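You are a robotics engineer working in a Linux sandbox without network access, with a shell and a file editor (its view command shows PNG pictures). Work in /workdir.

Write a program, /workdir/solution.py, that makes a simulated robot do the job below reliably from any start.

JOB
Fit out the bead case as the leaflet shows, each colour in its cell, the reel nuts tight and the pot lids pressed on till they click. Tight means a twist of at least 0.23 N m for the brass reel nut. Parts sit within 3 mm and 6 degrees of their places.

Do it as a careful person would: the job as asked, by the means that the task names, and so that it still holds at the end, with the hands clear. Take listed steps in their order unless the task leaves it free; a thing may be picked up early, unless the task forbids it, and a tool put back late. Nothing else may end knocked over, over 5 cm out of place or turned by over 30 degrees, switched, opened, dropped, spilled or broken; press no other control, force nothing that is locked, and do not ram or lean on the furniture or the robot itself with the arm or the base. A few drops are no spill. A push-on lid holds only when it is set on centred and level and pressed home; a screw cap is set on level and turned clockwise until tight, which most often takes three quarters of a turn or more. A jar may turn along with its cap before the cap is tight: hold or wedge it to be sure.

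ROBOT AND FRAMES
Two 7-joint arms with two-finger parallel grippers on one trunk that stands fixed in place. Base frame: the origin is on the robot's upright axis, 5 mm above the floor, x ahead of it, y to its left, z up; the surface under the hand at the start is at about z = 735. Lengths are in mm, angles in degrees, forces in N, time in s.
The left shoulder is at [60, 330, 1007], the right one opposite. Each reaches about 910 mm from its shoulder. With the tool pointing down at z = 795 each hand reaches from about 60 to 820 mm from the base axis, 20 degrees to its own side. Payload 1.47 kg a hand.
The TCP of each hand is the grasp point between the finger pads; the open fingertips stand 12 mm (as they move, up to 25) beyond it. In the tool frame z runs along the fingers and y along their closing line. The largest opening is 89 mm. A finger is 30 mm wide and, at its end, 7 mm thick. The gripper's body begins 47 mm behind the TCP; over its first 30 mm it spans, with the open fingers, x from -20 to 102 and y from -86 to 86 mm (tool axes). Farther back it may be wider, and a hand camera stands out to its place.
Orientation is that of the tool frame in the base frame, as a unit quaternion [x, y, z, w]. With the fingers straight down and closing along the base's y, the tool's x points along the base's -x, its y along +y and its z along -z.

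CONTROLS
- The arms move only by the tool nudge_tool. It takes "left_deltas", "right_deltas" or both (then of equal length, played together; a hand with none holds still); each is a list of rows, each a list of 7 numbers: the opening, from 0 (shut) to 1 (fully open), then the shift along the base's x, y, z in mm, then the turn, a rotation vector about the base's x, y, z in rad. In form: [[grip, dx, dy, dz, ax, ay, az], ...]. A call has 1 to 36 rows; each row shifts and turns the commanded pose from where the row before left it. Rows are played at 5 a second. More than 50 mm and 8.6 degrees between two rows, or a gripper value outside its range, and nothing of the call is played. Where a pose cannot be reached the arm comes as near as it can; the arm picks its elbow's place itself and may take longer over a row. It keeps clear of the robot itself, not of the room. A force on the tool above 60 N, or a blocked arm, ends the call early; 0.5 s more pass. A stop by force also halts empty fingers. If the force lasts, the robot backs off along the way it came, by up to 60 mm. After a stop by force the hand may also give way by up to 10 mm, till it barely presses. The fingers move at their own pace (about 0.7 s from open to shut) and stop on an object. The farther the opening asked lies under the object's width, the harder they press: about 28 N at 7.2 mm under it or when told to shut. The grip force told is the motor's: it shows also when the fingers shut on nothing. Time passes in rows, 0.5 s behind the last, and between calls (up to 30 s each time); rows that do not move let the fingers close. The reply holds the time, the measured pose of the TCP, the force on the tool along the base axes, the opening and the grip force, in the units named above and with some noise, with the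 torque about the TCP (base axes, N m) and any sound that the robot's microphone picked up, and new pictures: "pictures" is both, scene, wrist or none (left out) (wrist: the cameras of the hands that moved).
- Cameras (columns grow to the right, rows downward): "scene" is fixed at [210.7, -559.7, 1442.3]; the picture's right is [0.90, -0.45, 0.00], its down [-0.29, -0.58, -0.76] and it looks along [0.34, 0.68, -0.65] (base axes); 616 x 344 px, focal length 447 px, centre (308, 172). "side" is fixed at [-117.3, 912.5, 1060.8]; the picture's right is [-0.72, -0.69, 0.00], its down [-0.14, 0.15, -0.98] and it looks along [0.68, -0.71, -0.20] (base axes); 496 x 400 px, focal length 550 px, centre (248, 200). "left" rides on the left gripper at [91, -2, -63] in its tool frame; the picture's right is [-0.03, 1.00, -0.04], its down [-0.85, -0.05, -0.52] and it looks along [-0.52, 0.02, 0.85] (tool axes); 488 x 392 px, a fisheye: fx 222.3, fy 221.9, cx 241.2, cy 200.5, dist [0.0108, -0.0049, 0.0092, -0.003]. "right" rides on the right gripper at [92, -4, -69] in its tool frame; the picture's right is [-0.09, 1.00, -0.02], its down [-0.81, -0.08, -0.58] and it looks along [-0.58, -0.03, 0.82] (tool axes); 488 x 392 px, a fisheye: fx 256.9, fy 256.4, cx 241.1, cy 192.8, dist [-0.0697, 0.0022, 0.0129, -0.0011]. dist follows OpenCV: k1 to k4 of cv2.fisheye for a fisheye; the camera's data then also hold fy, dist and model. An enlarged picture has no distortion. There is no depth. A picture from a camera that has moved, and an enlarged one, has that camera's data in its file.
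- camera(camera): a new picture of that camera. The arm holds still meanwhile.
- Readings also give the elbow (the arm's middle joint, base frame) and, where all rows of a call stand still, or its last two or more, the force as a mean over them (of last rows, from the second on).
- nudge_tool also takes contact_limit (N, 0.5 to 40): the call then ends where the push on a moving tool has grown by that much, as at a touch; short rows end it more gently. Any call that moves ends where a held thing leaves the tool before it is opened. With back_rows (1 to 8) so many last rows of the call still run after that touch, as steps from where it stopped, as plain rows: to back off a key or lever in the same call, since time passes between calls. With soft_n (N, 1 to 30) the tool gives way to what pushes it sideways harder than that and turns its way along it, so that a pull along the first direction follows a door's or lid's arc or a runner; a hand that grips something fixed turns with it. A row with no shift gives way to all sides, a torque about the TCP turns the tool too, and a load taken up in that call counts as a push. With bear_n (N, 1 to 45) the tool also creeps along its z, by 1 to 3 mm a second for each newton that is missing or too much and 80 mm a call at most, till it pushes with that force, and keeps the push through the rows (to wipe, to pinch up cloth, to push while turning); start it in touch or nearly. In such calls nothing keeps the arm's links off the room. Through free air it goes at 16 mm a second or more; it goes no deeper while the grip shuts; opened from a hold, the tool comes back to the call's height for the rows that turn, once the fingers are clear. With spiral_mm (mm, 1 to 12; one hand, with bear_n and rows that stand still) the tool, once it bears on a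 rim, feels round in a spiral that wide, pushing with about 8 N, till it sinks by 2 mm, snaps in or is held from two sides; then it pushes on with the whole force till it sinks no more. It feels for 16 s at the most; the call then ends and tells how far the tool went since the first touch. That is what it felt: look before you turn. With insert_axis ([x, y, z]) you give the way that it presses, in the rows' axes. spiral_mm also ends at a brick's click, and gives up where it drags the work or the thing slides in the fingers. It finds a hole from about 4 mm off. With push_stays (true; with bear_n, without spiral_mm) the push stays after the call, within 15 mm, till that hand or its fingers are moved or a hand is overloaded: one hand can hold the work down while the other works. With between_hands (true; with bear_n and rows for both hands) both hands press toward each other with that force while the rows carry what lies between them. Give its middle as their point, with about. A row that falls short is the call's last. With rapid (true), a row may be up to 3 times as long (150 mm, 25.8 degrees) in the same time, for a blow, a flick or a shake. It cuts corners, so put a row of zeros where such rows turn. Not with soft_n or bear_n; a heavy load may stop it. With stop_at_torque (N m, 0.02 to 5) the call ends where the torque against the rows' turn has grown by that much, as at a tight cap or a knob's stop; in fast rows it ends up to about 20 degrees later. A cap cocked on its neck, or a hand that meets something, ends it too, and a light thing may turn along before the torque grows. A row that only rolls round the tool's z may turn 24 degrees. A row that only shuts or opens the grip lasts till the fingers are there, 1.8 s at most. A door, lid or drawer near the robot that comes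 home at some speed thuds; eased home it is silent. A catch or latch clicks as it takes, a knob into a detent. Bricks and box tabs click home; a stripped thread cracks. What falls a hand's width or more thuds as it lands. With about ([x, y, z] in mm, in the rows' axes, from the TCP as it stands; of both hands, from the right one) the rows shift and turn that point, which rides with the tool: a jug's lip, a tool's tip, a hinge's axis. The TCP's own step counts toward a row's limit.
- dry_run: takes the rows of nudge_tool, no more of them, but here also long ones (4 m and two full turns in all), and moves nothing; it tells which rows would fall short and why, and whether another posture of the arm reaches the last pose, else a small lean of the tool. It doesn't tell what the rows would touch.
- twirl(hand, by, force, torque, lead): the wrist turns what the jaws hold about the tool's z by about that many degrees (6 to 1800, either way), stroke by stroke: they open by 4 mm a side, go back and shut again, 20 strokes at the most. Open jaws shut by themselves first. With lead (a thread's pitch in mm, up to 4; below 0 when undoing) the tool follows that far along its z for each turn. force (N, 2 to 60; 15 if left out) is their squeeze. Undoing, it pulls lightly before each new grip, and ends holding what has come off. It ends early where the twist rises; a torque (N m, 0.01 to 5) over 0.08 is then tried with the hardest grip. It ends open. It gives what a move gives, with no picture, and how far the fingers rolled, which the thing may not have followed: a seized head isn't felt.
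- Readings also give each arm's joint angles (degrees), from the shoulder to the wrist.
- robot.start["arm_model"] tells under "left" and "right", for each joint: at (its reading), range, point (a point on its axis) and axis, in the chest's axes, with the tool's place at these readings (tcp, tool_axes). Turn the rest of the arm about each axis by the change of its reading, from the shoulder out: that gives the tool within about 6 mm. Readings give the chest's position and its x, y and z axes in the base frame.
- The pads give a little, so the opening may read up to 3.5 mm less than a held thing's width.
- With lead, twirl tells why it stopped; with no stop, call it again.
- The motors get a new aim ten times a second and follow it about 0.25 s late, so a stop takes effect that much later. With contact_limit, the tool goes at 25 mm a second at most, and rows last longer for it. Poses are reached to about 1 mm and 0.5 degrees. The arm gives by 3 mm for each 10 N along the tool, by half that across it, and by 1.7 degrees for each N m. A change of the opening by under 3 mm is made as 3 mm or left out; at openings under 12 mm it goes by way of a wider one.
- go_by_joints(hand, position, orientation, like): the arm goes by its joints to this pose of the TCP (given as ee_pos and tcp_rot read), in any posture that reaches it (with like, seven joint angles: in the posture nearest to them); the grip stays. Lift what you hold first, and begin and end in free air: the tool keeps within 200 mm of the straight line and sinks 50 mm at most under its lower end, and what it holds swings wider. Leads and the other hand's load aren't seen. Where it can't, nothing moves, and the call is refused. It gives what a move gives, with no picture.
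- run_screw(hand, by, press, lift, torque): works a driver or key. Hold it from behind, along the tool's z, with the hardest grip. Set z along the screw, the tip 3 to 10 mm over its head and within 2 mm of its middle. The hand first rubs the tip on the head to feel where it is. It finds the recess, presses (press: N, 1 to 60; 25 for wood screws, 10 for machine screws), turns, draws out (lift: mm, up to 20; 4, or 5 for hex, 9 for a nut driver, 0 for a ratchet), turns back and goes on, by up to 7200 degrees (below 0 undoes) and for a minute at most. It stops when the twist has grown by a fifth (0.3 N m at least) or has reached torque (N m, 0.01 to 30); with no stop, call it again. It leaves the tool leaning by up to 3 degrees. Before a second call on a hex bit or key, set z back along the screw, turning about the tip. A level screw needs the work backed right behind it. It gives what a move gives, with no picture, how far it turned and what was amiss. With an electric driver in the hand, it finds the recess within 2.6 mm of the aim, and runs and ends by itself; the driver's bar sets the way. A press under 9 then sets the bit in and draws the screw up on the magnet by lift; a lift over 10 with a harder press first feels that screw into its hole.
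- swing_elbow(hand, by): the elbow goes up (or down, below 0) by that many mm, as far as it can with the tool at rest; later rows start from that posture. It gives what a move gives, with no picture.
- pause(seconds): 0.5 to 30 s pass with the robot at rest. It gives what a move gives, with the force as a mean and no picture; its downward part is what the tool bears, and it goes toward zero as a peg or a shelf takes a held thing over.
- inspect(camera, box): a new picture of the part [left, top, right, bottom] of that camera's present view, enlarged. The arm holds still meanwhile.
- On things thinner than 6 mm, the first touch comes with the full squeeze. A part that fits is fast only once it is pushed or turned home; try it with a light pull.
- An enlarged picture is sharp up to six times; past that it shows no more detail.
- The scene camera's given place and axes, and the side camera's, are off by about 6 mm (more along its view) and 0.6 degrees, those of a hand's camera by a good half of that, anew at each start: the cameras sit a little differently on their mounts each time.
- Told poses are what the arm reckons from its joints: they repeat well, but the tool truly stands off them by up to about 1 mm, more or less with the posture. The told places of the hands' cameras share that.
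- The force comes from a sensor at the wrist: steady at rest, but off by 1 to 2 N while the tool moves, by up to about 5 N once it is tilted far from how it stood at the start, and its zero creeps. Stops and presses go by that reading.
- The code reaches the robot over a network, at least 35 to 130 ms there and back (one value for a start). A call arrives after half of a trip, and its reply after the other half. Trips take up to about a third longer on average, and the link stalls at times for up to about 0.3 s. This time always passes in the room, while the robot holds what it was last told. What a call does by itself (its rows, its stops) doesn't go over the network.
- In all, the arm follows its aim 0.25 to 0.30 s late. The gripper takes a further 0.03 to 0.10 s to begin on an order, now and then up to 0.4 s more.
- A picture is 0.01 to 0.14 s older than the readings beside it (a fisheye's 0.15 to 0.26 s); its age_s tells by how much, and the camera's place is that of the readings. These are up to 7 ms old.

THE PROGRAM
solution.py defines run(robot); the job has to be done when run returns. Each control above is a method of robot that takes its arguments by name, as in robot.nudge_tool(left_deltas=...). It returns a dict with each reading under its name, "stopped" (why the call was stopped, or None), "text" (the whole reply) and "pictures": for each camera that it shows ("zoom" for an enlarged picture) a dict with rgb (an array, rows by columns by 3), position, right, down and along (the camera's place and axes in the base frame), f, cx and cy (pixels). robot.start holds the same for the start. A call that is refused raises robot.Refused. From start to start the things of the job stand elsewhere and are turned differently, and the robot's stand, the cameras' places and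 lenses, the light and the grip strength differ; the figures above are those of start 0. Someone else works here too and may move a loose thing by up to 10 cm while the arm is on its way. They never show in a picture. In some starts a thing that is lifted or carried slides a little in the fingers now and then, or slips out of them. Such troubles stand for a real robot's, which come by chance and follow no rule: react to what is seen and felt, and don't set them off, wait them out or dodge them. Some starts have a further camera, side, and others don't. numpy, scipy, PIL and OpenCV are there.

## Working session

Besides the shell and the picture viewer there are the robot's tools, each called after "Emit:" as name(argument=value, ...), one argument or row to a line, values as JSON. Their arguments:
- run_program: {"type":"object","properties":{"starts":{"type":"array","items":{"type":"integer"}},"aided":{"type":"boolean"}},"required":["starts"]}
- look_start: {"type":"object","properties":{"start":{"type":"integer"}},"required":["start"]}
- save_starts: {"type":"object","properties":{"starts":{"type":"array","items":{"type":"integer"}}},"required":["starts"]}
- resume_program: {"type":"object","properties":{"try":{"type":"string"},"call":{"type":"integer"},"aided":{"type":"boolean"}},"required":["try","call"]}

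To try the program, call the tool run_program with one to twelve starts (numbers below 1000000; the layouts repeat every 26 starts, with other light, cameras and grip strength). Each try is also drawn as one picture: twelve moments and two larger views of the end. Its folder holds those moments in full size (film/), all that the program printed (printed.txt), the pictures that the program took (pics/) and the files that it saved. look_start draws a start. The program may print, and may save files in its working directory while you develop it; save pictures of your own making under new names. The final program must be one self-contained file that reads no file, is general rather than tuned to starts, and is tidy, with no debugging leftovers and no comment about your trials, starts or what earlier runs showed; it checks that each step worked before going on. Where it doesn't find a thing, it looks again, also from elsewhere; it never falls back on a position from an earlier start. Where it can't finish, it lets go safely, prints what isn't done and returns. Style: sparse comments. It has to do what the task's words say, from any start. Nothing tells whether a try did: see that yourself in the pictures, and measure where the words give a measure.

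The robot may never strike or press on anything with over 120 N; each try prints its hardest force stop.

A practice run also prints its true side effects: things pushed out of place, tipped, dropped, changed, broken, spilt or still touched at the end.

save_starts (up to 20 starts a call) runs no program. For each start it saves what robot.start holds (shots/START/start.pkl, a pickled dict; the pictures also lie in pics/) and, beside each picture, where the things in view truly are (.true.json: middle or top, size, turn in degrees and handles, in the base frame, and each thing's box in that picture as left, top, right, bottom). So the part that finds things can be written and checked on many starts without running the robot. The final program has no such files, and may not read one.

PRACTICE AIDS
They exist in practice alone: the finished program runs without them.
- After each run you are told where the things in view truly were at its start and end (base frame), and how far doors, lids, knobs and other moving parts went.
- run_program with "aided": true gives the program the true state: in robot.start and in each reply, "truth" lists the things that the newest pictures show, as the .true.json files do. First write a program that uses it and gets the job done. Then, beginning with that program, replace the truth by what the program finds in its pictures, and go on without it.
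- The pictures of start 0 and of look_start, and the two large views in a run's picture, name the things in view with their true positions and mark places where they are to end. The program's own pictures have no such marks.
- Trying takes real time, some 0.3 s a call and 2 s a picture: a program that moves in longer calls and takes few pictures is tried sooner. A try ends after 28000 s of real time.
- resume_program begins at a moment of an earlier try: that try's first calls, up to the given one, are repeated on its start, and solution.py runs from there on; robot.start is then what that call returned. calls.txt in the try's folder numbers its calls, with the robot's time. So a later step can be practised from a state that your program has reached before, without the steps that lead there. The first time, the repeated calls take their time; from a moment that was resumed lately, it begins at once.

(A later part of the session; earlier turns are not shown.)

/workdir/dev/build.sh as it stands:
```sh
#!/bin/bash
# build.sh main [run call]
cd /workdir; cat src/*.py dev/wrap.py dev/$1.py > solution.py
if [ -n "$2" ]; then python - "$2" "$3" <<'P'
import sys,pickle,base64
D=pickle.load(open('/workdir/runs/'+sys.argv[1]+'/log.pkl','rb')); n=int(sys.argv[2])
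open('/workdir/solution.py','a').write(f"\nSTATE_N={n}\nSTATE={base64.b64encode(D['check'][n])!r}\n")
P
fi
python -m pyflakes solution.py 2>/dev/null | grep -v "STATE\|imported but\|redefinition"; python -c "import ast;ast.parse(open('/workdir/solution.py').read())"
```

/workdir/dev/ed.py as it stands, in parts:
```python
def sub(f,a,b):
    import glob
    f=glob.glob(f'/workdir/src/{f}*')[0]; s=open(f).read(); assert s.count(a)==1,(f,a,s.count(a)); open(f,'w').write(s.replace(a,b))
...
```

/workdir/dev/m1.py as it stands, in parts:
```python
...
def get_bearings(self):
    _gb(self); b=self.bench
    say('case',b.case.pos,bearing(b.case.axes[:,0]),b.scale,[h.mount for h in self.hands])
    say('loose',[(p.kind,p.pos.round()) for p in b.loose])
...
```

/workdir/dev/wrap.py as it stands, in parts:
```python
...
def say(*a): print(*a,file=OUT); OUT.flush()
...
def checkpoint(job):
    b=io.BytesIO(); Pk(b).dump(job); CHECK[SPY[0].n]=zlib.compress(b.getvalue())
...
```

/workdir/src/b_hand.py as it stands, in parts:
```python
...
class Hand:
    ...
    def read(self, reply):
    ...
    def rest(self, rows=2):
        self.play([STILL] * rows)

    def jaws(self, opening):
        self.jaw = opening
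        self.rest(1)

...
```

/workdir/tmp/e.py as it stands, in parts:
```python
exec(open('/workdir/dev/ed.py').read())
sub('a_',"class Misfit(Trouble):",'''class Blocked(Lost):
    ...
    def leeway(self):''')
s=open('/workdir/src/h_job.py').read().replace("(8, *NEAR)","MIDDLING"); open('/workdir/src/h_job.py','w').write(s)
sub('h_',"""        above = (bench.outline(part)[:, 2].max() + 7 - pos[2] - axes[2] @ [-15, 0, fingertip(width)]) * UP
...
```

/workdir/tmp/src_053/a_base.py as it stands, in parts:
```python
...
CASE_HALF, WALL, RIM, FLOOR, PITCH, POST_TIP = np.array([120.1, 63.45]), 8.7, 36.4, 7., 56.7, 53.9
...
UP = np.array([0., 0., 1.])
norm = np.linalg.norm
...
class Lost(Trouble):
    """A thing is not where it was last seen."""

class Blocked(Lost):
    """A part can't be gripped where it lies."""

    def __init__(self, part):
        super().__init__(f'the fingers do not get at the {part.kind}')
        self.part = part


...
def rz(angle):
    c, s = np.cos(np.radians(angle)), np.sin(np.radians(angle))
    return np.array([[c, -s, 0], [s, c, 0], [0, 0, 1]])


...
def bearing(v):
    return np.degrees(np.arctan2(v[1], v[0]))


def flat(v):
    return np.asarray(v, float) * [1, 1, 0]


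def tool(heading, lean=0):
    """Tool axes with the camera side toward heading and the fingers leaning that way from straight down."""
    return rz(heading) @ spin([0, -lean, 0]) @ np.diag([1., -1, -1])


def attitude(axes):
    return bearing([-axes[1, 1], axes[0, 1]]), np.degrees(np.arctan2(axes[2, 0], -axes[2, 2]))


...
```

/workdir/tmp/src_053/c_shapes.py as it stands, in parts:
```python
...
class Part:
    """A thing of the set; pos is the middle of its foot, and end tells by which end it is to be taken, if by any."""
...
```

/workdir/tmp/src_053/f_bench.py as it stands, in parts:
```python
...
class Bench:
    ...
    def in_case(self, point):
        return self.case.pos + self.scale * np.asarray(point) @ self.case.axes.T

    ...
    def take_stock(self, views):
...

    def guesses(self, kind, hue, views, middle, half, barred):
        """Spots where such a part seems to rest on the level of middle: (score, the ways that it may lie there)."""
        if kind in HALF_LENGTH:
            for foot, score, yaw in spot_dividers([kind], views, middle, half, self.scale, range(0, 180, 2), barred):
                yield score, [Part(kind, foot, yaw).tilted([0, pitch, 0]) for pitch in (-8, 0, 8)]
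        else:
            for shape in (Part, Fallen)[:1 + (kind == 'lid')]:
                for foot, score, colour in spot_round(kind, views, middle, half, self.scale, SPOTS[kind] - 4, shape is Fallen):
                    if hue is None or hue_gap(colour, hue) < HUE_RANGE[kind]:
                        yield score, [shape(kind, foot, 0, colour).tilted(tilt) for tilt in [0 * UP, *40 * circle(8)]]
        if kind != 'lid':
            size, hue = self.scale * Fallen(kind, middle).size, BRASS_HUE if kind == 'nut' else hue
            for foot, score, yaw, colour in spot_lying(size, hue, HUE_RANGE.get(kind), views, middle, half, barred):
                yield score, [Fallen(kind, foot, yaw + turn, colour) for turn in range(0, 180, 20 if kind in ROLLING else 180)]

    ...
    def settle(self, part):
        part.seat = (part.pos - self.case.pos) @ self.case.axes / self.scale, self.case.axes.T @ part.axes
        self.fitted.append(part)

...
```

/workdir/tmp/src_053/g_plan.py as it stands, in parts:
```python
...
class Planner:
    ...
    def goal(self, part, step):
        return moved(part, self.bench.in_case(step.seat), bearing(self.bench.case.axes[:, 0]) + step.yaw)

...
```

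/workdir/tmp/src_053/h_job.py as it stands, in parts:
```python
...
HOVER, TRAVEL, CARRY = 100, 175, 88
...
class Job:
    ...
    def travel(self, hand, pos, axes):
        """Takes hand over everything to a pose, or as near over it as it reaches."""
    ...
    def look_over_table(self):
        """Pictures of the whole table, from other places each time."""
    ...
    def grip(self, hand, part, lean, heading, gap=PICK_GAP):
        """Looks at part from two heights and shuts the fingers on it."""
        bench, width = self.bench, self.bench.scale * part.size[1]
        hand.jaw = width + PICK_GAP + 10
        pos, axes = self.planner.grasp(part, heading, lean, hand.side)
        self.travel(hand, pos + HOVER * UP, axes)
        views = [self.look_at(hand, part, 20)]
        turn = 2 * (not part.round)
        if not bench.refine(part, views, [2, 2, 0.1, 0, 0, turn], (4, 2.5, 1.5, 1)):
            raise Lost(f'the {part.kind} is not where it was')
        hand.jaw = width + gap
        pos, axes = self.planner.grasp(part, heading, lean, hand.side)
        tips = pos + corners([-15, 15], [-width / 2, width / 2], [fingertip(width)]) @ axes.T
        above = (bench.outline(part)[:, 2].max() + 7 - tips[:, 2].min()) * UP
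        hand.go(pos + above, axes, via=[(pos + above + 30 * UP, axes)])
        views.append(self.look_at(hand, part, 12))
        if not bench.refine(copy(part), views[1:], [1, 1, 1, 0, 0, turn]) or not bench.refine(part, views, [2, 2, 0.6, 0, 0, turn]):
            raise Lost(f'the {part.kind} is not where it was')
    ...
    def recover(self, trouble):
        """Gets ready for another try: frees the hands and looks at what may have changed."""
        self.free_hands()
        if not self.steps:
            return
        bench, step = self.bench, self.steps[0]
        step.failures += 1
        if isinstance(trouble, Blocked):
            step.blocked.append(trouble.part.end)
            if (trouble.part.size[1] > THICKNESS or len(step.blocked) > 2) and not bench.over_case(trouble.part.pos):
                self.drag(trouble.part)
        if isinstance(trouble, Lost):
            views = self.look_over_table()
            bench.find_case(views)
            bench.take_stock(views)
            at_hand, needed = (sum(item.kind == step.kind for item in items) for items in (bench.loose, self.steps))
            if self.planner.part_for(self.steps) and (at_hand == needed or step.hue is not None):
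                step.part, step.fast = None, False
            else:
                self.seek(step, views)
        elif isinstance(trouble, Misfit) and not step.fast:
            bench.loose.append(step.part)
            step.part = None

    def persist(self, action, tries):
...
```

View /workdir/tmp/a.png

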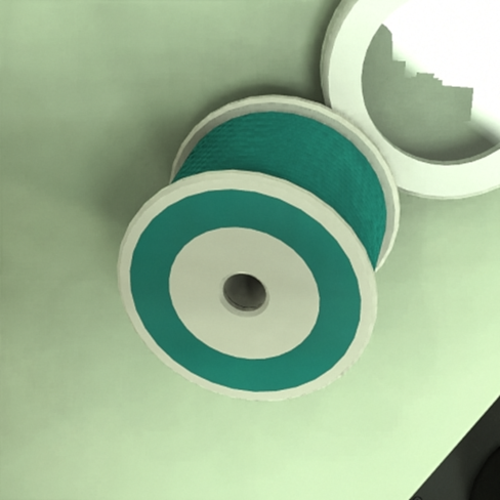

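```bash
cd /workdir; python - <<'E'
exec(open('/workdir/dev/ed.py').read())
sub('a_','''class Blocked(Lost):''','''class Unseen(Lost):
    """A close look does not show a part as it was expected."""

    def __init__(self, part):
        super().__init__(f'the {part.kind} is not where it was')
        self.part = part


class Blocked(Lost):''')
s=open('src/h_job.py').read()
assert s.count("raise Lost(f'the {part.kind} is not where it was')")==2
open('src/h_job.py','w').write(s.replace("raise Lost(f'the {part.kind} is not where it was')","raise Unseen(part)"))
sub('h_','''            bench.take_stock(views)
            at_hand''','''            bench.take_stock(views)
            if isinstance(trouble, Unseen):
                bench.doubt(trouble.part)
            at_hand''')
sub('f_','''    def guesses(self''','''    def doubt(self, unseen):
        """Strikes from the stock what only from afar looks like an upright part on the table."""
        self.loose = [part for part in self.loose if part.kind != unseen.kind or norm(flat(part.pos - unseen.pos)) > 10]

    def guesses(self''')
E
cat dev/m6.py; awk '{printf "%s%s ", $1, substr($4,1,1)}' runs/053_start146/calls.txt | cut -d' ' -f400-445
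```

```text
_do=Job.do_step
def do_step(self):
    checkpoint(self); say('STEP',self.steps[0].name,SPY[0].n); _do(self)
Job.do_step=do_step
_rec=Job.recover
def recover(self,e):
    say('TROUBLE',type(e).__name__,e); _rec(self,e)
    if self.bench: say('loose',[(p.kind,p.pos.round()) for p in self.bench.loose])
Job.recover=recover
_gb=Job.get_bearings
def get_bearings(self):
    _gb(self); b=self.bench
    say('case',b.case.pos,bearing(b.case.axes[:,0]),b.scale,[h.mount for h in self.hands])
    say('loose',[(p.kind,p.pos.round()) for p in b.loose])
Job.get_bearings=get_bearings
def main(job):
    job.work()
    print('t',SPY[0].last['time_s'],'calls',SPY[0].n)
_lu=Job.line_up; RNG=[None]
def line_up(self,hand,step):
    RNG[0]=RNG[0] or np.random.default_rng(int(abs(self.robot.start['left_ee_pos'][0]*10))); r=RNG[0]
    if not getattr(step,'dropped',0):
        step.dropped=1
        if r.random()<{'long divider':.5,'short divider':.3,'reel':.3,'nut':.4,'pot':.2,'lid':.25}[step.kind]:
            goal=self.planner.goal(hand.load,step); way=flat(goal.pos-hand.pos); d=min(r.uniform(0,140),norm(way))
            p=hand.pos+d*way/norm(way); p[2]=self.bench.level+CARRY-hand.axes[2]@hand.hold[0]
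            ax=hand.axes
            if step.kind in RADIUS: ax=tool(bearing(p-hand.shoulder)+r.uniform(-30,30),r.uniform(0,{'lid':50,'nut':50}.get(step.kind,25)))
            self.travel(hand,p,ax); say('DROP',step.kind,hand.pos,attitude(ax),SPY[0].n)
            hand.load=None; hand.jaws(hand.opening+8); hand.rest(6); raise Lost('test drop of the '+step.kind)
    return _lu(self,hand,step)
Job.line_up=line_up
400n 401i 402i 403n 404i 405i 406n 407i 408i 409n 410i 411i 412n 413i 414i 415n 416i 417i 418g 419n 420i 421i 422n 423i 424i 425n 426i 427i 428n 429i 430i 431n 432i 433i 434n 435i 436i 437g 438n 439i 440n 441n 442n 443g 444n 445i
```

```bash
cd /workdir; sed '/^def main/,$d' dev/m1.py > dev/m7.py; cat >> dev/m7.py <<'E'
def main(job):
    job.get_bearings(); b=job.bench
    for s in job.steps[:5]: b.settle(job.planner.goal(Part(s.kind,0*UP),s))
    job.steps=job.steps[5:]; b.take_stock(job.look_over_table())
    print(job.persist(job.do_step,8))
E
dev/build.sh m7
```

```text
(no output)
```

Emit:
resume_program(
  try="053_start146",
  call=399,
)

```text
start 146: the program crashed; ended at 575 s after 0 calls; force stops 0; side effects: none; picture: runs/054_start146/film.png
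truly, at the start (base frame, mm): oak bead case middle [599.0, -5.0, 778.0], turned -83.0 degrees; long divider middle [730.0, -64.0, 770.0], turned -96.0 degrees; short divider middle [669.0, -244.0, 770.0], turned 177.0 degrees; short divider middle [686.0, -288.0, 770.0], turned 177.0 degrees; short divider middle [669.0, -331.0, 770.0], turned 177.0 degrees; green bead pot middle [759.0, 135.0, 777.0], turned -96.0 degrees; red bead pot middle [675.0, 245.0, 777.0], turned 123.0 degrees; yellow bead pot middle [501.0, -135.0, 777.0], turned 158.0 degrees; orange bead pot middle [801.0, 6.0, 777.0], turned 33.0 degrees; blue bead pot middle [461.0, 175.0, 777.0], turned -136.0 degrees; purple bead pot middle [601.0, 407.0, 777.0], turned -45.0 degrees; teal cord reel middle [428.0, -144.0, 767.0], turned -120.0 degrees; pink cord reel middle [856.0, 267.0, 767.0], turned 8.0 degrees; white pot lid middle [522.0, 380.0, 755.0], turned 55.0 degrees; white pot lid middle [563.0, 285.0, 755.0], turned -14.0 degrees; white pot lid middle [484.0, 295.0, 755.0], turned 59.0 degrees
truly, at the end (base frame, mm): oak bead case middle [600.0, -5.0, 778.0], turned -83.0 degrees; long divider middle [600.0, -5.0, 772.0], turned -82.0 degrees; short divider middle [592.0, 55.0, 772.0], turned -173.0 degrees; short divider middle [599.0, -5.0, 772.0], turned -173.0 degrees; short divider middle [608.0, -64.0, 772.0], turned -173.0 degrees; green bead pot middle [759.0, 135.0, 777.0], turned -96.0 degrees; red bead pot middle [675.0, 245.0, 777.0], turned 123.0 degrees; yellow bead pot middle [501.0, -135.0, 777.0], turned 158.0 degrees; orange bead pot middle [801.0, 6.0, 777.0], turned 33.0 degrees; blue bead pot middle [461.0, 175.0, 777.0], turned -136.0 degrees; purple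 bead pot middle [601.0, 407.0, 777.0], turned -45.0 degrees; teal cord reel middle [453.0, -231.0, 773.0], turned -120.0 degrees; pink cord reel middle [641.0, -90.0, 774.0], turned -12.0 degrees; white pot lid middle [522.0, 380.0, 755.0], turned 55.0 degrees; white pot lid middle [563.0, 285.0, 755.0], turned -14.0 degrees; white pot lid middle [484.0, 295.0, 755.0], turned 59.0 degrees
ine 1290, in __init__
    self.robot, self.hands = robot, [Hand(robot, 'left'), Hand(robot, 'right')]
                                     ~~~~^^^^^^^^^^^^^^^
  File "solution.py", line 164, in __init__
    self.model, self.lens = robot.start['arm_model'][name], robot.start['pictures'][name]
                                                            ~~~~~~~~~~~~~~~~~~~~~~~^^^^^^
KeyError: 'left'

Traceback (most recent call last):
  File "solution.py", line 1934, in run
    pickle.dump(dict(start=robot.start,log=LOG,fits=FITS,check=CHECK,mounts={h.name:h.mount for h in job.hands},offsets={h.name:h.offsets for h in job.hands},tints={h.name:h.tint for h in job.hands},scale=job.bench and job.bench.scale),open('log.pkl','wb'))
                                                                                                     ^^^^^^^^^
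AttributeError: 'NoneType' object has no attribute 'hands'
```

```bash
cd /workdir; grep -n "Unseen\|def doubt" src/*.py; ls runs | tail -2; grep -q "_run=run" dev/m7.py || cat >> dev/m7.py <<'E'
_run=run
def run(robot):
    for c in ('left','right'): robot.start['pictures'][c]=robot.camera(camera=c)['pictures'][c]
    _run(robot)
E
dev/build.sh m7; tail -11 solution.py
```

```text
src/a_base.py:35:class Unseen(Lost):
src/f_bench.py:177:    def doubt(self, unseen):
src/h_job.py:107:            raise Unseen(part)
src/h_job.py:115:            raise Unseen(part)
src/h_job.py:552:            if isinstance(trouble, Unseen):
053_start151
054_start146
    say('loose',[(p.kind,p.pos.round()) for p in b.loose])
Job.get_bearings=get_bearings
def main(job):
    job.get_bearings(); b=job.bench
    for s in job.steps[:5]: b.settle(job.planner.goal(Part(s.kind,0*UP),s))
    job.steps=job.steps[5:]; b.take_stock(job.look_over_table())
    print(job.persist(job.do_step,8))
_run=run
def run(robot):
    for c in ('left','right'): robot.start['pictures'][c]=robot.camera(camera=c)['pictures'][c]
    _run(robot)
```

Emit:
resume_program(
  try="053_start146",
  call=399,
)

```text
start 146: the program ran to its end; ended at 904 s after 200 calls; force stops 0; side effects: none; picture: runs/055_start146/film.png
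truly, at the start (base frame, mm): oak bead case middle [599.0, -5.0, 778.0], turned -83.0 degrees; long divider middle [730.0, -64.0, 770.0], turned -96.0 degrees; short divider middle [669.0, -244.0, 770.0], turned 177.0 degrees; short divider middle [686.0, -288.0, 770.0], turned 177.0 degrees; short divider middle [669.0, -331.0, 770.0], turned 177.0 degrees; green bead pot middle [759.0, 135.0, 777.0], turned -96.0 degrees; red bead pot middle [675.0, 245.0, 777.0], turned 123.0 degrees; yellow bead pot middle [501.0, -135.0, 777.0], turned 158.0 degrees; orange bead pot middle [801.0, 6.0, 777.0], turned 33.0 degrees; blue bead pot middle [461.0, 175.0, 777.0], turned -136.0 degrees; purple bead pot middle [601.0, 407.0, 777.0], turned -45.0 degrees; teal cord reel middle [428.0, -144.0, 767.0], turned -120.0 degrees; pink cord reel middle [856.0, 267.0, 767.0], turned 8.0 degrees; white pot lid middle [522.0, 380.0, 755.0], turned 55.0 degrees; white pot lid middle [563.0, 285.0, 755.0], turned -14.0 degrees; white pot lid middle [484.0, 295.0, 755.0], turned 59.0 degrees
truly, at the end (base frame, mm): oak bead case middle [600.0, -5.0, 778.0], turned -83.0 degrees; long divider middle [600.0, -5.0, 772.0], turned -83.0 degrees; short divider middle [592.0, 55.0, 772.0], turned -173.0 degrees; short divider middle [599.0, -5.0, 772.0], turned -173.0 degrees; short divider middle [608.0, -64.0, 772.0], turned -173.0 degrees; green bead pot middle [759.0, 135.0, 777.0], turned -96.0 degrees; red bead pot middle [675.0, 245.0, 777.0], turned 123.0 degrees; yellow bead pot middle [501.0, -135.0, 777.0], turned 158.0 degrees; orange bead pot middle [801.0, 6.0, 777.0], turned 33.0 degrees; blue bead pot middle [461.0, 175.0, 777.0], turned -136.0 degrees; purple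 bead pot middle [601.0, 407.0, 777.0], turned -45.0 degrees; teal cord reel middle [581.0, -98.0, 774.0], turned -115.0 degrees; pink cord reel middle [641.0, -90.0, 774.0], turned -12.0 degrees; white pot lid middle [522.0, 380.0, 755.0], turned 55.0 degrees; white pot lid middle [563.0, 285.0, 755.0], turned -14.0 degrees; white pot lid middle [484.0, 295.0, 755.0], turned 59.0 degrees
Setback: the reel is not where it was
True
```

```bash
cd /workdir; rm -rf tmp/src_055; cp -r src tmp/src_055; sed '/^def main/,$d' dev/m1.py > dev/m8.py; cat >> dev/m8.py <<'E'
import builtins
NOTES=[]
def print(*a):
    if a[0]=='Setback:': NOTES.append(' '.join(str(a[1]).split()[-4:]))
    else: builtins.print(*a)
_lu=Job.line_up; RNG=[None]
def line_up(self,hand,step):
    RNG[0]=RNG[0] or np.random.default_rng(int(abs(self.robot.start['left_ee_pos'][0]*10))); r=RNG[0]; b=self.bench
    if not getattr(step,'dropped',0):
        step.dropped=1
        if r.random()<{'long divider':.0,'short divider':.15,'reel':.4,'nut':.4,'pot':.25,'lid':.3}[step.kind]:
            near=sorted(b.loose,key=lambda p:norm(p.pos-hand.pos))
            if near and r.random()<.6: p=near[0].pos+r.uniform(15,38)*rz(r.uniform(0,360))[:,0]; on=near[0].kind
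            else: p=b.in_case([*r.uniform(-1.1,1.1,2)*CASE_HALF,0]); on='case'
            p[2]=b.level+CARRY-hand.axes[2]@hand.hold[0]
            self.travel(hand,p,tool(bearing(p-hand.shoulder),attitude(hand.axes)[1])); say('DROP',step.kind,on,hand.pos,SPY[0].n)
            hand.load=None; hand.jaws(hand.opening+8); hand.rest(6); checkpoint(self); say('DROPPED',SPY[0].n); raise Lost(f'drop on {on} @{SPY[0].n}')
    return _lu(self,hand,step)
Job.line_up=line_up
def main(job):
    job.persist(job.get_bearings,3); fails=0
    while job.steps and fails<2:
        s=job.steps[0]; NOTES.clear(); ok=job.persist(job.do_step,6)
        if NOTES: print(s.name,'OK' if ok else 'FAIL','|'.join(NOTES))
        if not ok:
            fails+=1; job.persist(job.free_hands,2)
            job.steps=[t for t in job.steps[1:] if norm(flat(t.seat-s.seat))>5]
E
dev/build.sh m8
```

```text
(no output)
```

Emit:
run_program(
  starts=[140,144,149,151],
)

```text
start 140: the program crashed; ended at 7 s after 1 calls; force stops 0; side effects: none; picture: runs/056_start140/film.png
truly, at the start (base frame, mm): oak bead case middle [602.0, 157.0, 767.0], turned -96.0 degrees; long divider middle [727.0, 201.0, 759.0], turned -82.0 degrees; short divider middle [706.0, -35.0, 759.0], turned 152.0 degrees; short divider middle [687.0, -71.0, 759.0], turned 152.0 degrees; short divider middle [667.0, -107.0, 759.0], turned 152.0 degrees; green bead pot middle [478.0, 47.0, 766.0], turned -40.0 degrees; red bead pot middle [868.0, -91.0, 766.0], turned -138.0 degrees; yellow bead pot middle [549.0, 439.0, 766.0], turned -70.0 degrees; orange bead pot middle [806.0, 267.0, 766.0], turned -142.0 degrees; blue bead pot middle [587.0, 547.0, 766.0], turned -87.0 degrees; purple bead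 pot middle [742.0, 406.0, 766.0], turned 107.0 degrees; teal cord reel middle [450.0, 353.0, 756.0], turned 20.0 degrees; pink cord reel middle [537.0, 325.0, 756.0], turned -19.0 degrees; white pot lid middle [456.0, 232.0, 745.0], turned -27.0 degrees; white pot lid middle [724.0, 541.0, 745.0], turned -143.0 degrees; white pot lid middle [388.0, 424.0, 745.0], turned -100.0 degrees
truly, at the end (base frame, mm): oak bead case middle [602.0, 157.0, 767.0], turned -96.0 degrees; long divider middle [727.0, 201.0, 759.0], turned -82.0 degrees; short divider middle [706.0, -35.0, 759.0], turned 152.0 degrees; short divider middle [687.0, -71.0, 759.0], turned 152.0 degrees; short divider middle [667.0, -107.0, 759.0], turned 152.0 degrees; green bead pot middle [478.0, 47.0, 766.0], turned -40.0 degrees; red bead pot middle [868.0, -91.0, 766.0], turned -138.0 degrees; yellow bead pot middle [549.0, 439.0, 766.0], turned -70.0 degrees; orange bead pot middle [806.0, 267.0, 766.0], turned -142.0 degrees; blue bead pot middle [587.0, 547.0, 766.0], turned -87.0 degrees; purple bead pot middle [742.0, 406.0, 766.0], turned 107.0 degrees; teal cord reel middle [450.0, 353.0, 756.0], turned 20.0 degrees; pink cord reel middle [537.0, 325.0, 756.0], turned -19.0 degrees; white pot lid middle [456.0, 232.0, 745.0], turned -27.0 degrees; white pot lid middle [724.0, 541.0, 745.0], turned -143.0 degrees; white pot lid middle [388.0, 424.0, 745.0], turned -100.0 degrees
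rings,3); fails=0
    ~~~~~~~~~~~^^^^^^^^^^^^^^^^^^^^
  File "solution.py", line 1845, in persist
    action()
    ~~~~~~^^
  File "solution.py", line 1946, in get_bearings
    _gb(self); b=self.bench
    ~~~^^^^^^
  File "solution.py", line 1358, in get_bearings
    self.park(hand)
    ~~~~~~~~~^^^^^^
  File "solution.py", line 1312, in park
    hand.park()
    ~~~~~~~~~^^
  File "solution.py", line 345, in park
    self.go(pos + 40 * UP, axes)
    ~~~~~~~^^^^^^^^^^^^^^^^^^^^^
  File "solution.py", line 254, in go
    if not self.play([(b[0] - a[0], turn_between(a[1], b[1])) for a, b in zip(poses, poses[1:])] + [STILL] * 2):
           ~~~~~~~~~^^^^^^^^^^^^^^^^^^^^^^^^^^^^^^^^^^^^^^^^^^^^^^^^^^^^^^^^^^^^^^^^^^^^^^^^^^^^^^^^^^^^^^^^^^^
  File "solution.py", line 192, in play
    self.read(self.robot.nudge_tool(**{f'{self.name}_deltas': rows}, **options))
              ~~~~~~~~~~~~~~~~~~~~~^^^^^^^^^^^^^^^^^^^^^^^^^^^^^^^^^^^^^^^^^^^^
  File "solution.py", line 1892, in call
    say(f"  #{s.n} t{r['time_s']:.0f} {c[0].upper()} {callers()}",np.array(r[c+'_ee_pos']),np.round(attitude(ax),1),'F',np.array(r[c+'_ft_force']),'T',r[c+'_wrist_torque'][2],'o',r[c+'_opening'],*(['g',r[c+'_grip_force']] if 'jaws' in callers() else []),'q',np.array(r[c+'_joint angles']).astype(int)[[0,2,4,6]],*extra)
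    ~~~^^^^^^^^^^^^^^^^^^^^^^^^^^^^^^^^^^^^^^^^^^^^^^^^^^^^^^^^^^^^^^^^^^^^^^^^^^^^^^^^^^^^^^^^^^^^^^^^^^^^^^^^^^^^^^^^^^^^^^^^^^^^^^^^^^^^^^^^^^^^^^^^^^^^^^^^^^^^^^^^^^^^^^^^^^^^^^^^^^^^^^^^^^^^^^^^^^^^^^^^^^^^^^^^^^^^^^^^^^^^^^^^^^^^^^^^^^^^^^^^^^^^^^^^^^^^^^^^^^^^^^^^^^^^^^^^^^^^^^^^^^^^^^^^^^^^^^^^^^^^^^^^^^^^^^^^
  File "solution.py", line 1873, in say
    def say(*a): print(*a,file=OUT); OUT.flush()
                 ~~~~~^^^^^^^^^^^^^
TypeError: print() got an unexpected keyword argument 'file'

During handling of the above exception, another exception occurred:

Traceback (most recent call last):
  File "solution.py", line 1932, in run
    except Exception: say(traceback.format_exc()); print(traceback.format_exc()[-400:])
                      ~~~^^^^^^^^^^^^^^^^^^^^^^^^
  File "solution.py", line 1873, in say
    def say(*a): print(*a,file=OUT); OUT.flush()
                 ~~~~~^^^^^^^^^^^^^
TypeError: print() got an unexpected keyword argument 'file'

start 144: the program crashed; ended at 5 s after 1 calls; force stops 0; side effects: none; picture: runs/056_start144/film.png
truly, at the start (base frame, mm): oak bead case middle [508.0, 83.0, 775.0], turned 83.0 degrees; long divider middle [673.0, 138.0, 767.0], turned -81.0 degrees; short divider middle [669.0, -79.0, 767.0], turned -166.0 degrees; short divider middle [680.0, -121.0, 767.0], turned -166.0 degrees; short divider middle [690.0, -164.0, 767.0], turned -166.0 degrees; purple bead pot middle [554.0, 420.0, 775.0], turned 86.0 degrees; green bead pot middle [462.0, 520.0, 775.0], turned 97.0 degrees; yellow bead pot middle [736.0, 201.0, 775.0], turned -99.0 degrees; orange bead pot middle [440.0, 263.0, 775.0], turned -12.0 degrees; red bead pot middle [443.0, -245.0, 775.0], turned 132.0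 degrees; blue bead pot middle [761.0, -32.0, 775.0], turned -81.0 degrees; teal cord reel middle [718.0, 456.0, 764.0], turned 178.0 degrees; pink cord reel middle [642.0, 383.0, 764.0], turned 121.0 degrees; white pot lid middle [525.0, -107.0, 752.0], turned -134.0 degrees; white pot lid middle [394.0, 352.0, 752.0], turned -63.0 degrees; white pot lid middle [463.0, 355.0, 752.0], turned 123.0 degrees
truly, at the end (base frame, mm): oak bead case middle [508.0, 83.0, 775.0], turned 83.0 degrees; long divider middle [673.0, 138.0, 767.0], turned -81.0 degrees; short divider middle [669.0, -79.0, 767.0], turned -166.0 degrees; short divider middle [680.0, -121.0, 767.0], turned -166.0 degrees; short divider middle [690.0, -164.0, 767.0], turned -166.0 degrees; purple bead pot middle [554.0, 420.0, 775.0], turned 86.0 degrees; green bead pot middle [462.0, 520.0, 775.0], turned 97.0 degrees; yellow bead pot middle [736.0, 201.0, 775.0], turned -99.0 degrees; orange bead pot middle [440.0, 263.0, 775.0], turned -12.0 degrees; red bead pot middle [443.0, -245.0, 775.0], turned 132.0 degrees; blue bead pot middle [761.0, -32.0, 775.0], turned -81.0 degrees; teal cord reel middle [718.0, 456.0, 764.0], turned 178.0 degrees; pink cord reel middle [642.0, 383.0, 764.0], turned 121.0 degrees; white pot lid middle [525.0, -107.0, 752.0], turned -134.0 degrees; white pot lid middle [394.0, 352.0, 752.0], turned -63.0 degrees; white pot lid middle [463.0, 355.0, 752.0], turned 123.0 degrees
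rings,3); fails=0
    ~~~~~~~~~~~^^^^^^^^^^^^^^^^^^^^
  File "solution.py", line 1845, in persist
    action()
    ~~~~~~^^
  File "solution.py", line 1946, in get_bearings
    _gb(self); b=self.bench
    ~~~^^^^^^
  File "solution.py", line 1358, in get_bearings
    self.park(hand)
    ~~~~~~~~~^^^^^^
  File "solution.py", line 1312, in park
    hand.park()
    ~~~~~~~~~^^
  File "solution.py", line 345, in park
    self.go(pos + 40 * UP, axes)
    ~~~~~~~^^^^^^^^^^^^^^^^^^^^^
  File "solution.py", line 254, in go
    if not self.play([(b[0] - a[0], turn_between(a[1], b[1])) for a, b in zip(poses, poses[1:])] + [STILL] * 2):
           ~~~~~~~~~^^^^^^^^^^^^^^^^^^^^^^^^^^^^^^^^^^^^^^^^^^^^^^^^^^^^^^^^^^^^^^^^^^^^^^^^^^^^^^^^^^^^^^^^^^^
  File "solution.py", line 192, in play
    self.read(self.robot.nudge_tool(**{f'{self.name}_deltas': rows}, **options))
              ~~~~~~~~~~~~~~~~~~~~~^^^^^^^^^^^^^^^^^^^^^^^^^^^^^^^^^^^^^^^^^^^^
  File "solution.py", line 1892, in call
    say(f"  #{s.n} t{r['time_s']:.0f} {c[0].upper()} {callers()}",np.array(r[c+'_ee_pos']),np.round(attitude(ax),1),'F',np.array(r[c+'_ft_force']),'T',r[c+'_wrist_torque'][2],'o',r[c+'_opening'],*(['g',r[c+'_grip_force']] if 'jaws' in callers() else []),'q',np.array(r[c+'_joint angles']).astype(int)[[0,2,4,6]],*extra)
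    ~~~^^^^^^^^^^^^^^^^^^^^^^^^^^^^^^^^^^^^^^^^^^^^^^^^^^^^^^^^^^^^^^^^^^^^^^^^^^^^^^^^^^^^^^^^^^^^^^^^^^^^^^^^^^^^^^^^^^^^^^^^^^^^^^^^^^^^^^^^^^^^^^^^^^^^^^^^^^^^^^^^^^^^^^^^^^^^^^^^^^^^^^^^^^^^^^^^^^^^^^^^^^^^^^^^^^^^^^^^^^^^^^^^^^^^^^^^^^^^^^^^^^^^^^^^^^^^^^^^^^^^^^^^^^^^^^^^^^^^^^^^^^^^^^^^^^^^^^^^^^^^^^^^^^^^^^^^
  File "solution.py", line 1873, in say
    def say(*a): print(*a,file=OUT); OUT.flush()
                 ~~~~~^^^^^^^^^^^^^
TypeError: print() got an unexpected keyword argument 'file'

During handling of the above exception, another exception occurred:

Traceback (most recent call last):
  File "solution.py", line 1932, in run
    except Exception: say(traceback.format_exc()); print(traceback.format_exc()[-400:])
                      ~~~^^^^^^^^^^^^^^^^^^^^^^^^
  File "solution.py", line 1873, in say
    def say(*a): print(*a,file=OUT); OUT.flush()
                 ~~~~~^^^^^^^^^^^^^
TypeError: print() got an unexpected keyword argument 'file'

start 149: the program crashed; ended at 4 s after 1 calls; force stops 0; side effects: none; picture: runs/056_start149/film.png
truly, at the start (base frame, mm): oak bead case middle [516.0, 203.0, 765.0], turned -78.0 degrees; long divider middle [630.0, 210.0, 757.0], turned -81.0 degrees; short divider middle [618.0, 66.0, 752.0], turned -174.0 degrees; short divider middle [612.0, -4.0, 757.0], turned 1.0 degrees; short divider middle [612.0, -48.0, 757.0], turned -180.0 degrees; red bead pot middle [782.0, -88.0, 765.0], turned 162.0 degrees; purple bead pot middle [366.0, 219.0, 765.0], turned -69.0 degrees; yellow bead pot middle [656.0, 365.0, 765.0], turned 45.0 degrees; orange bead pot middle [417.0, 424.0, 765.0], turned -82.0 degrees; green bead pot middle [584.0, 436.0, 765.0], turned -77.0 degrees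; blue bead pot middle [596.0, 576.0, 765.0], turned -55.0 degrees; teal cord reel middle [396.0, -112.0, 754.0], turned 48.0 degrees; pink cord reel middle [647.0, 518.0, 754.0], turned 8.0 degrees; white pot lid middle [304.0, 513.0, 742.0], turned -135.0 degrees; white pot lid middle [326.0, 434.0, 742.0], turned -33.0 degrees; white pot lid middle [320.0, 344.0, 742.0], turned -56.0 degrees
truly, at the end (base frame, mm): oak bead case middle [516.0, 203.0, 765.0], turned -78.0 degrees; long divider middle [630.0, 210.0, 757.0], turned -81.0 degrees; short divider middle [618.0, 66.0, 752.0], turned -174.0 degrees; short divider middle [612.0, -4.0, 757.0], turned 1.0 degrees; short divider middle [612.0, -48.0, 757.0], turned -180.0 degrees; red bead pot middle [782.0, -88.0, 765.0], turned 162.0 degrees; purple bead pot middle [366.0, 219.0, 765.0], turned -69.0 degrees; yellow bead pot middle [656.0, 365.0, 765.0], turned 45.0 degrees; orange bead pot middle [417.0, 424.0, 765.0], turned -82.0 degrees; green bead pot middle [584.0, 436.0, 765.0], turned -77.0 degrees; blue bead pot middle [596.0, 576.0, 765.0], turned -55.0 degrees; teal cord reel middle [396.0, -112.0, 754.0], turned 48.0 degrees; pink cord reel middle [647.0, 518.0, 754.0], turned 8.0 degrees; white pot lid middle [304.0, 513.0, 742.0], turned -135.0 degrees; white pot lid middle [326.0, 434.0, 742.0], turned -33.0 degrees; white pot lid middle [320.0, 344.0, 742.0], turned -56.0 degrees

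    main(job)
    ~~~~^^^^^
  File "solution.py", line 1970, in main
    job.persist(job.get_bearings,3); fails=0
    ~~~~~~~~~~~^^^^^^^^^^^^^^^^^^^^
  File "solution.py", line 1845, in persist
    action()
    ~~~~~~^^
  File "solution.py", line 1946, in get_bearings
    _gb(self); b=self.bench
    ~~~^^^^^^
  File "solution.py", line 1358, in get_bearings
    self.park(hand)
    ~~~~~~~~~^^^^^^
  File "solution.py", line 1312, in park
    hand.park()
    ~~~~~~~~~^^
  File "solution.py", line 347, in park
    self.read(self.robot.go_by_joints(hand=self.name, position=pos.tolist(), like=[-40., -20., 0., 135., 0., 65., 0.],
              ~~~~~~~~~~~~~~~~~~~~~~~^^^^^^^^^^^^^^^^^^^^^^^^^^^^^^^^^^^^^^^^^^^^^^^^^^^^^^^^^^^^^^^^^^^^^^^^^^^^^^^^^
                                      orientation=Rotation.from_matrix(axes).as_quat().tolist()))
                                      ^^^^^^^^^^^^^^^^^^^^^^^^^^^^^^^^^^^^^^^^^^^^^^^^^^^^^^^^^^
  File "solution.py", line 1892, in call
    say(f"  #{s.n} t{r['time_s']:.0f} {c[0].upper()} {callers()}",np.array(r[c+'_ee_pos']),np.round(attitude(ax),1),'F',np.array(r[c+'_ft_force']),'T',r[c+'_wrist_torque'][2],'o',r[c+'_opening'],*(['g',r[c+'_grip_force']] if 'jaws' in callers() else []),'q',np.array(r[c+'_joint angles']).astype(int)[[0,2,4,6]],*extra)
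    ~~~^^^^^^^^^^^^^^^^^^^^^^^^^^^^^^^^^^^^^^^^^^^^^^^^^^^^^^^^^^^^^^^^^^^^^^^^^^^^^^^^^^^^^^^^^^^^^^^^^^^^^^^^^^^^^^^^^^^^^^^^^^^^^^^^^^^^^^^^^^^^^^^^^^^^^^^^^^^^^^^^^^^^^^^^^^^^^^^^^^^^^^^^^^^^^^^^^^^^^^^^^^^^^^^^^^^^^^^^^^^^^^^^^^^^^^^^^^^^^^^^^^^^^^^^^^^^^^^^^^^^^^^^^^^^^^^^^^^^^^^^^^^^^^^^^^^^^^^^^^^^^^^^^^^^^^^^
  File "solution.py", line 1873, in say
    def say(*a): print(*a,file=OUT); OUT.flush()
                 ~~~~~^^^^^^^^^^^^^
TypeError: print() got an unexpected keyword argument 'file'

During handling of the above exception, another exception occurred:

Traceback (most recent call last):
  File "solution.py", line 1932, in run
    except Exception: say(traceback.format_exc()); print(traceback.format_exc()[-400:])
                      ~~~^^^^^^^^^^^^^^^^^^^^^^^^
  File "solution.py", line 1873, in say
    def say(*a): print(*a,file=OUT); OUT.flush()
                 ~~~~~^^^^^^^^^^^^^
TypeError: print() got an unexpected keyword argument 'file'

start 151: the program crashed; ended at 4 s after 1 calls; force stops 0; side effects: none; picture: runs/056_start151/film.png
truly, at the start (base frame, mm): oak bead case middle [531.0, 119.0, 776.0], turned -75.0 degrees; long divider middle [634.0, 160.0, 768.0], turned -76.0 degrees; short divider middle [684.0, -35.0, 768.0], turned 170.0 degrees; short divider middle [676.0, -79.0, 768.0], turned 170.0 degrees; short divider middle [668.0, -123.0, 768.0], turned 170.0 degrees; orange bead pot middle [701.0, 315.0, 776.0], turned 158.0 degrees; purple bead pot middle [369.0, 133.0, 776.0], turned 140.0 degrees; yellow bead pot middle [466.0, 403.0, 776.0], turned -70.0 degrees; red bead pot middle [650.0, 372.0, 776.0], turned 56.0 degrees; green bead pot middle [317.0, 282.0, 776.0], turned -80.0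 degrees; blue bead pot middle [668.0, -229.0, 776.0], turned -131.0 degrees; teal cord reel middle [353.0, 426.0, 765.0], turned 11.0 degrees; pink cord reel middle [709.0, 168.0, 765.0], turned 48.0 degrees; white pot lid middle [273.0, 440.0, 753.0], turned 16.0 degrees; white pot lid middle [702.0, 251.0, 753.0], turned 171.0 degrees; white pot lid middle [568.0, 496.0, 753.0], turned 160.0 degrees
truly, at the end (base frame, mm): oak bead case middle [531.0, 119.0, 776.0], turned -75.0 degrees; long divider middle [634.0, 160.0, 768.0], turned -76.0 degrees; short divider middle [684.0, -35.0, 768.0], turned 170.0 degrees; short divider middle [676.0, -79.0, 768.0], turned 170.0 degrees; short divider middle [668.0, -123.0, 768.0], turned 170.0 degrees; orange bead pot middle [701.0, 315.0, 776.0], turned 158.0 degrees; purple bead pot middle [369.0, 133.0, 776.0], turned 140.0 degrees; yellow bead pot middle [466.0, 403.0, 776.0], turned -70.0 degrees; red bead pot middle [650.0, 372.0, 776.0], turned 56.0 degrees; green bead pot middle [317.0, 282.0, 776.0], turned -80.0 degrees; blue bead pot middle [668.0, -229.0, 776.0], turned -131.0 degrees; teal cord reel middle [353.0, 426.0, 765.0], turned 11.0 degrees; pink cord reel middle [709.0, 168.0, 765.0], turned 48.0 degrees; white pot lid middle [273.0, 440.0, 753.0], turned 16.0 degrees; white pot lid middle [702.0, 251.0, 753.0], turned 171.0 degrees; white pot lid middle [568.0, 496.0, 753.0], turned 160.0 degrees

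    main(job)
    ~~~~^^^^^
  File "solution.py", line 1970, in main
    job.persist(job.get_bearings,3); fails=0
    ~~~~~~~~~~~^^^^^^^^^^^^^^^^^^^^
  File "solution.py", line 1845, in persist
    action()
    ~~~~~~^^
  File "solution.py", line 1946, in get_bearings
    _gb(self); b=self.bench
    ~~~^^^^^^
  File "solution.py", line 1358, in get_bearings
    self.park(hand)
    ~~~~~~~~~^^^^^^
  File "solution.py", line 1312, in park
    hand.park()
    ~~~~~~~~~^^
  File "solution.py", line 347, in park
    self.read(self.robot.go_by_joints(hand=self.name, position=pos.tolist(), like=[-40., -20., 0., 135., 0., 65., 0.],
              ~~~~~~~~~~~~~~~~~~~~~~~^^^^^^^^^^^^^^^^^^^^^^^^^^^^^^^^^^^^^^^^^^^^^^^^^^^^^^^^^^^^^^^^^^^^^^^^^^^^^^^^^
                                      orientation=Rotation.from_matrix(axes).as_quat().tolist()))
                                      ^^^^^^^^^^^^^^^^^^^^^^^^^^^^^^^^^^^^^^^^^^^^^^^^^^^^^^^^^^
  File "solution.py", line 1892, in call
    say(f"  #{s.n} t{r['time_s']:.0f} {c[0].upper()} {callers()}",np.array(r[c+'_ee_pos']),np.round(attitude(ax),1),'F',np.array(r[c+'_ft_force']),'T',r[c+'_wrist_torque'][2],'o',r[c+'_opening'],*(['g',r[c+'_grip_force']] if 'jaws' in callers() else []),'q',np.array(r[c+'_joint angles']).astype(int)[[0,2,4,6]],*extra)
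    ~~~^^^^^^^^^^^^^^^^^^^^^^^^^^^^^^^^^^^^^^^^^^^^^^^^^^^^^^^^^^^^^^^^^^^^^^^^^^^^^^^^^^^^^^^^^^^^^^^^^^^^^^^^^^^^^^^^^^^^^^^^^^^^^^^^^^^^^^^^^^^^^^^^^^^^^^^^^^^^^^^^^^^^^^^^^^^^^^^^^^^^^^^^^^^^^^^^^^^^^^^^^^^^^^^^^^^^^^^^^^^^^^^^^^^^^^^^^^^^^^^^^^^^^^^^^^^^^^^^^^^^^^^^^^^^^^^^^^^^^^^^^^^^^^^^^^^^^^^^^^^^^^^^^^^^^^^^
  File "solution.py", line 1873, in say
    def say(*a): print(*a,file=OUT); OUT.flush()
                 ~~~~~^^^^^^^^^^^^^
TypeError: print() got an unexpected keyword argument 'file'

During handling of the above exception, another exception occurred:

Traceback (most recent call last):
  File "solution.py", line 1932, in run
    except Exception: say(traceback.format_exc()); print(traceback.format_exc()[-400:])
                      ~~~^^^^^^^^^^^^^^^^^^^^^^^^
  File "solution.py", line 1873, in say
    def say(*a): print(*a,file=OUT); OUT.flush()
                 ~~~~~^^^^^^^^^^^^^
TypeError: print() got an unexpected keyword argument 'file'
```

```bash
cd /workdir; python - <<'E'
s=open('dev/m8.py').read()
s=s.replace("def print(*a):\n    if a[0]=='Setback:'","def print(*a,**k):\n    if isinstance(a[0],str) and a[0]=='Setback:'").replace("builtins.print(*a)","builtins.print(*a,**k)")
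open('dev/m8.py','w').write(s)
E
dev/build.sh m8; cd tmp; python -c "
import runpy; g=runpy.run_path('../solution.py'); g['say']('x',1); g['print']('Setback:',ValueError('a b c d e')); g['print']('ok',g['NOTES'])"
```

```text
ok ['b c d e']
```

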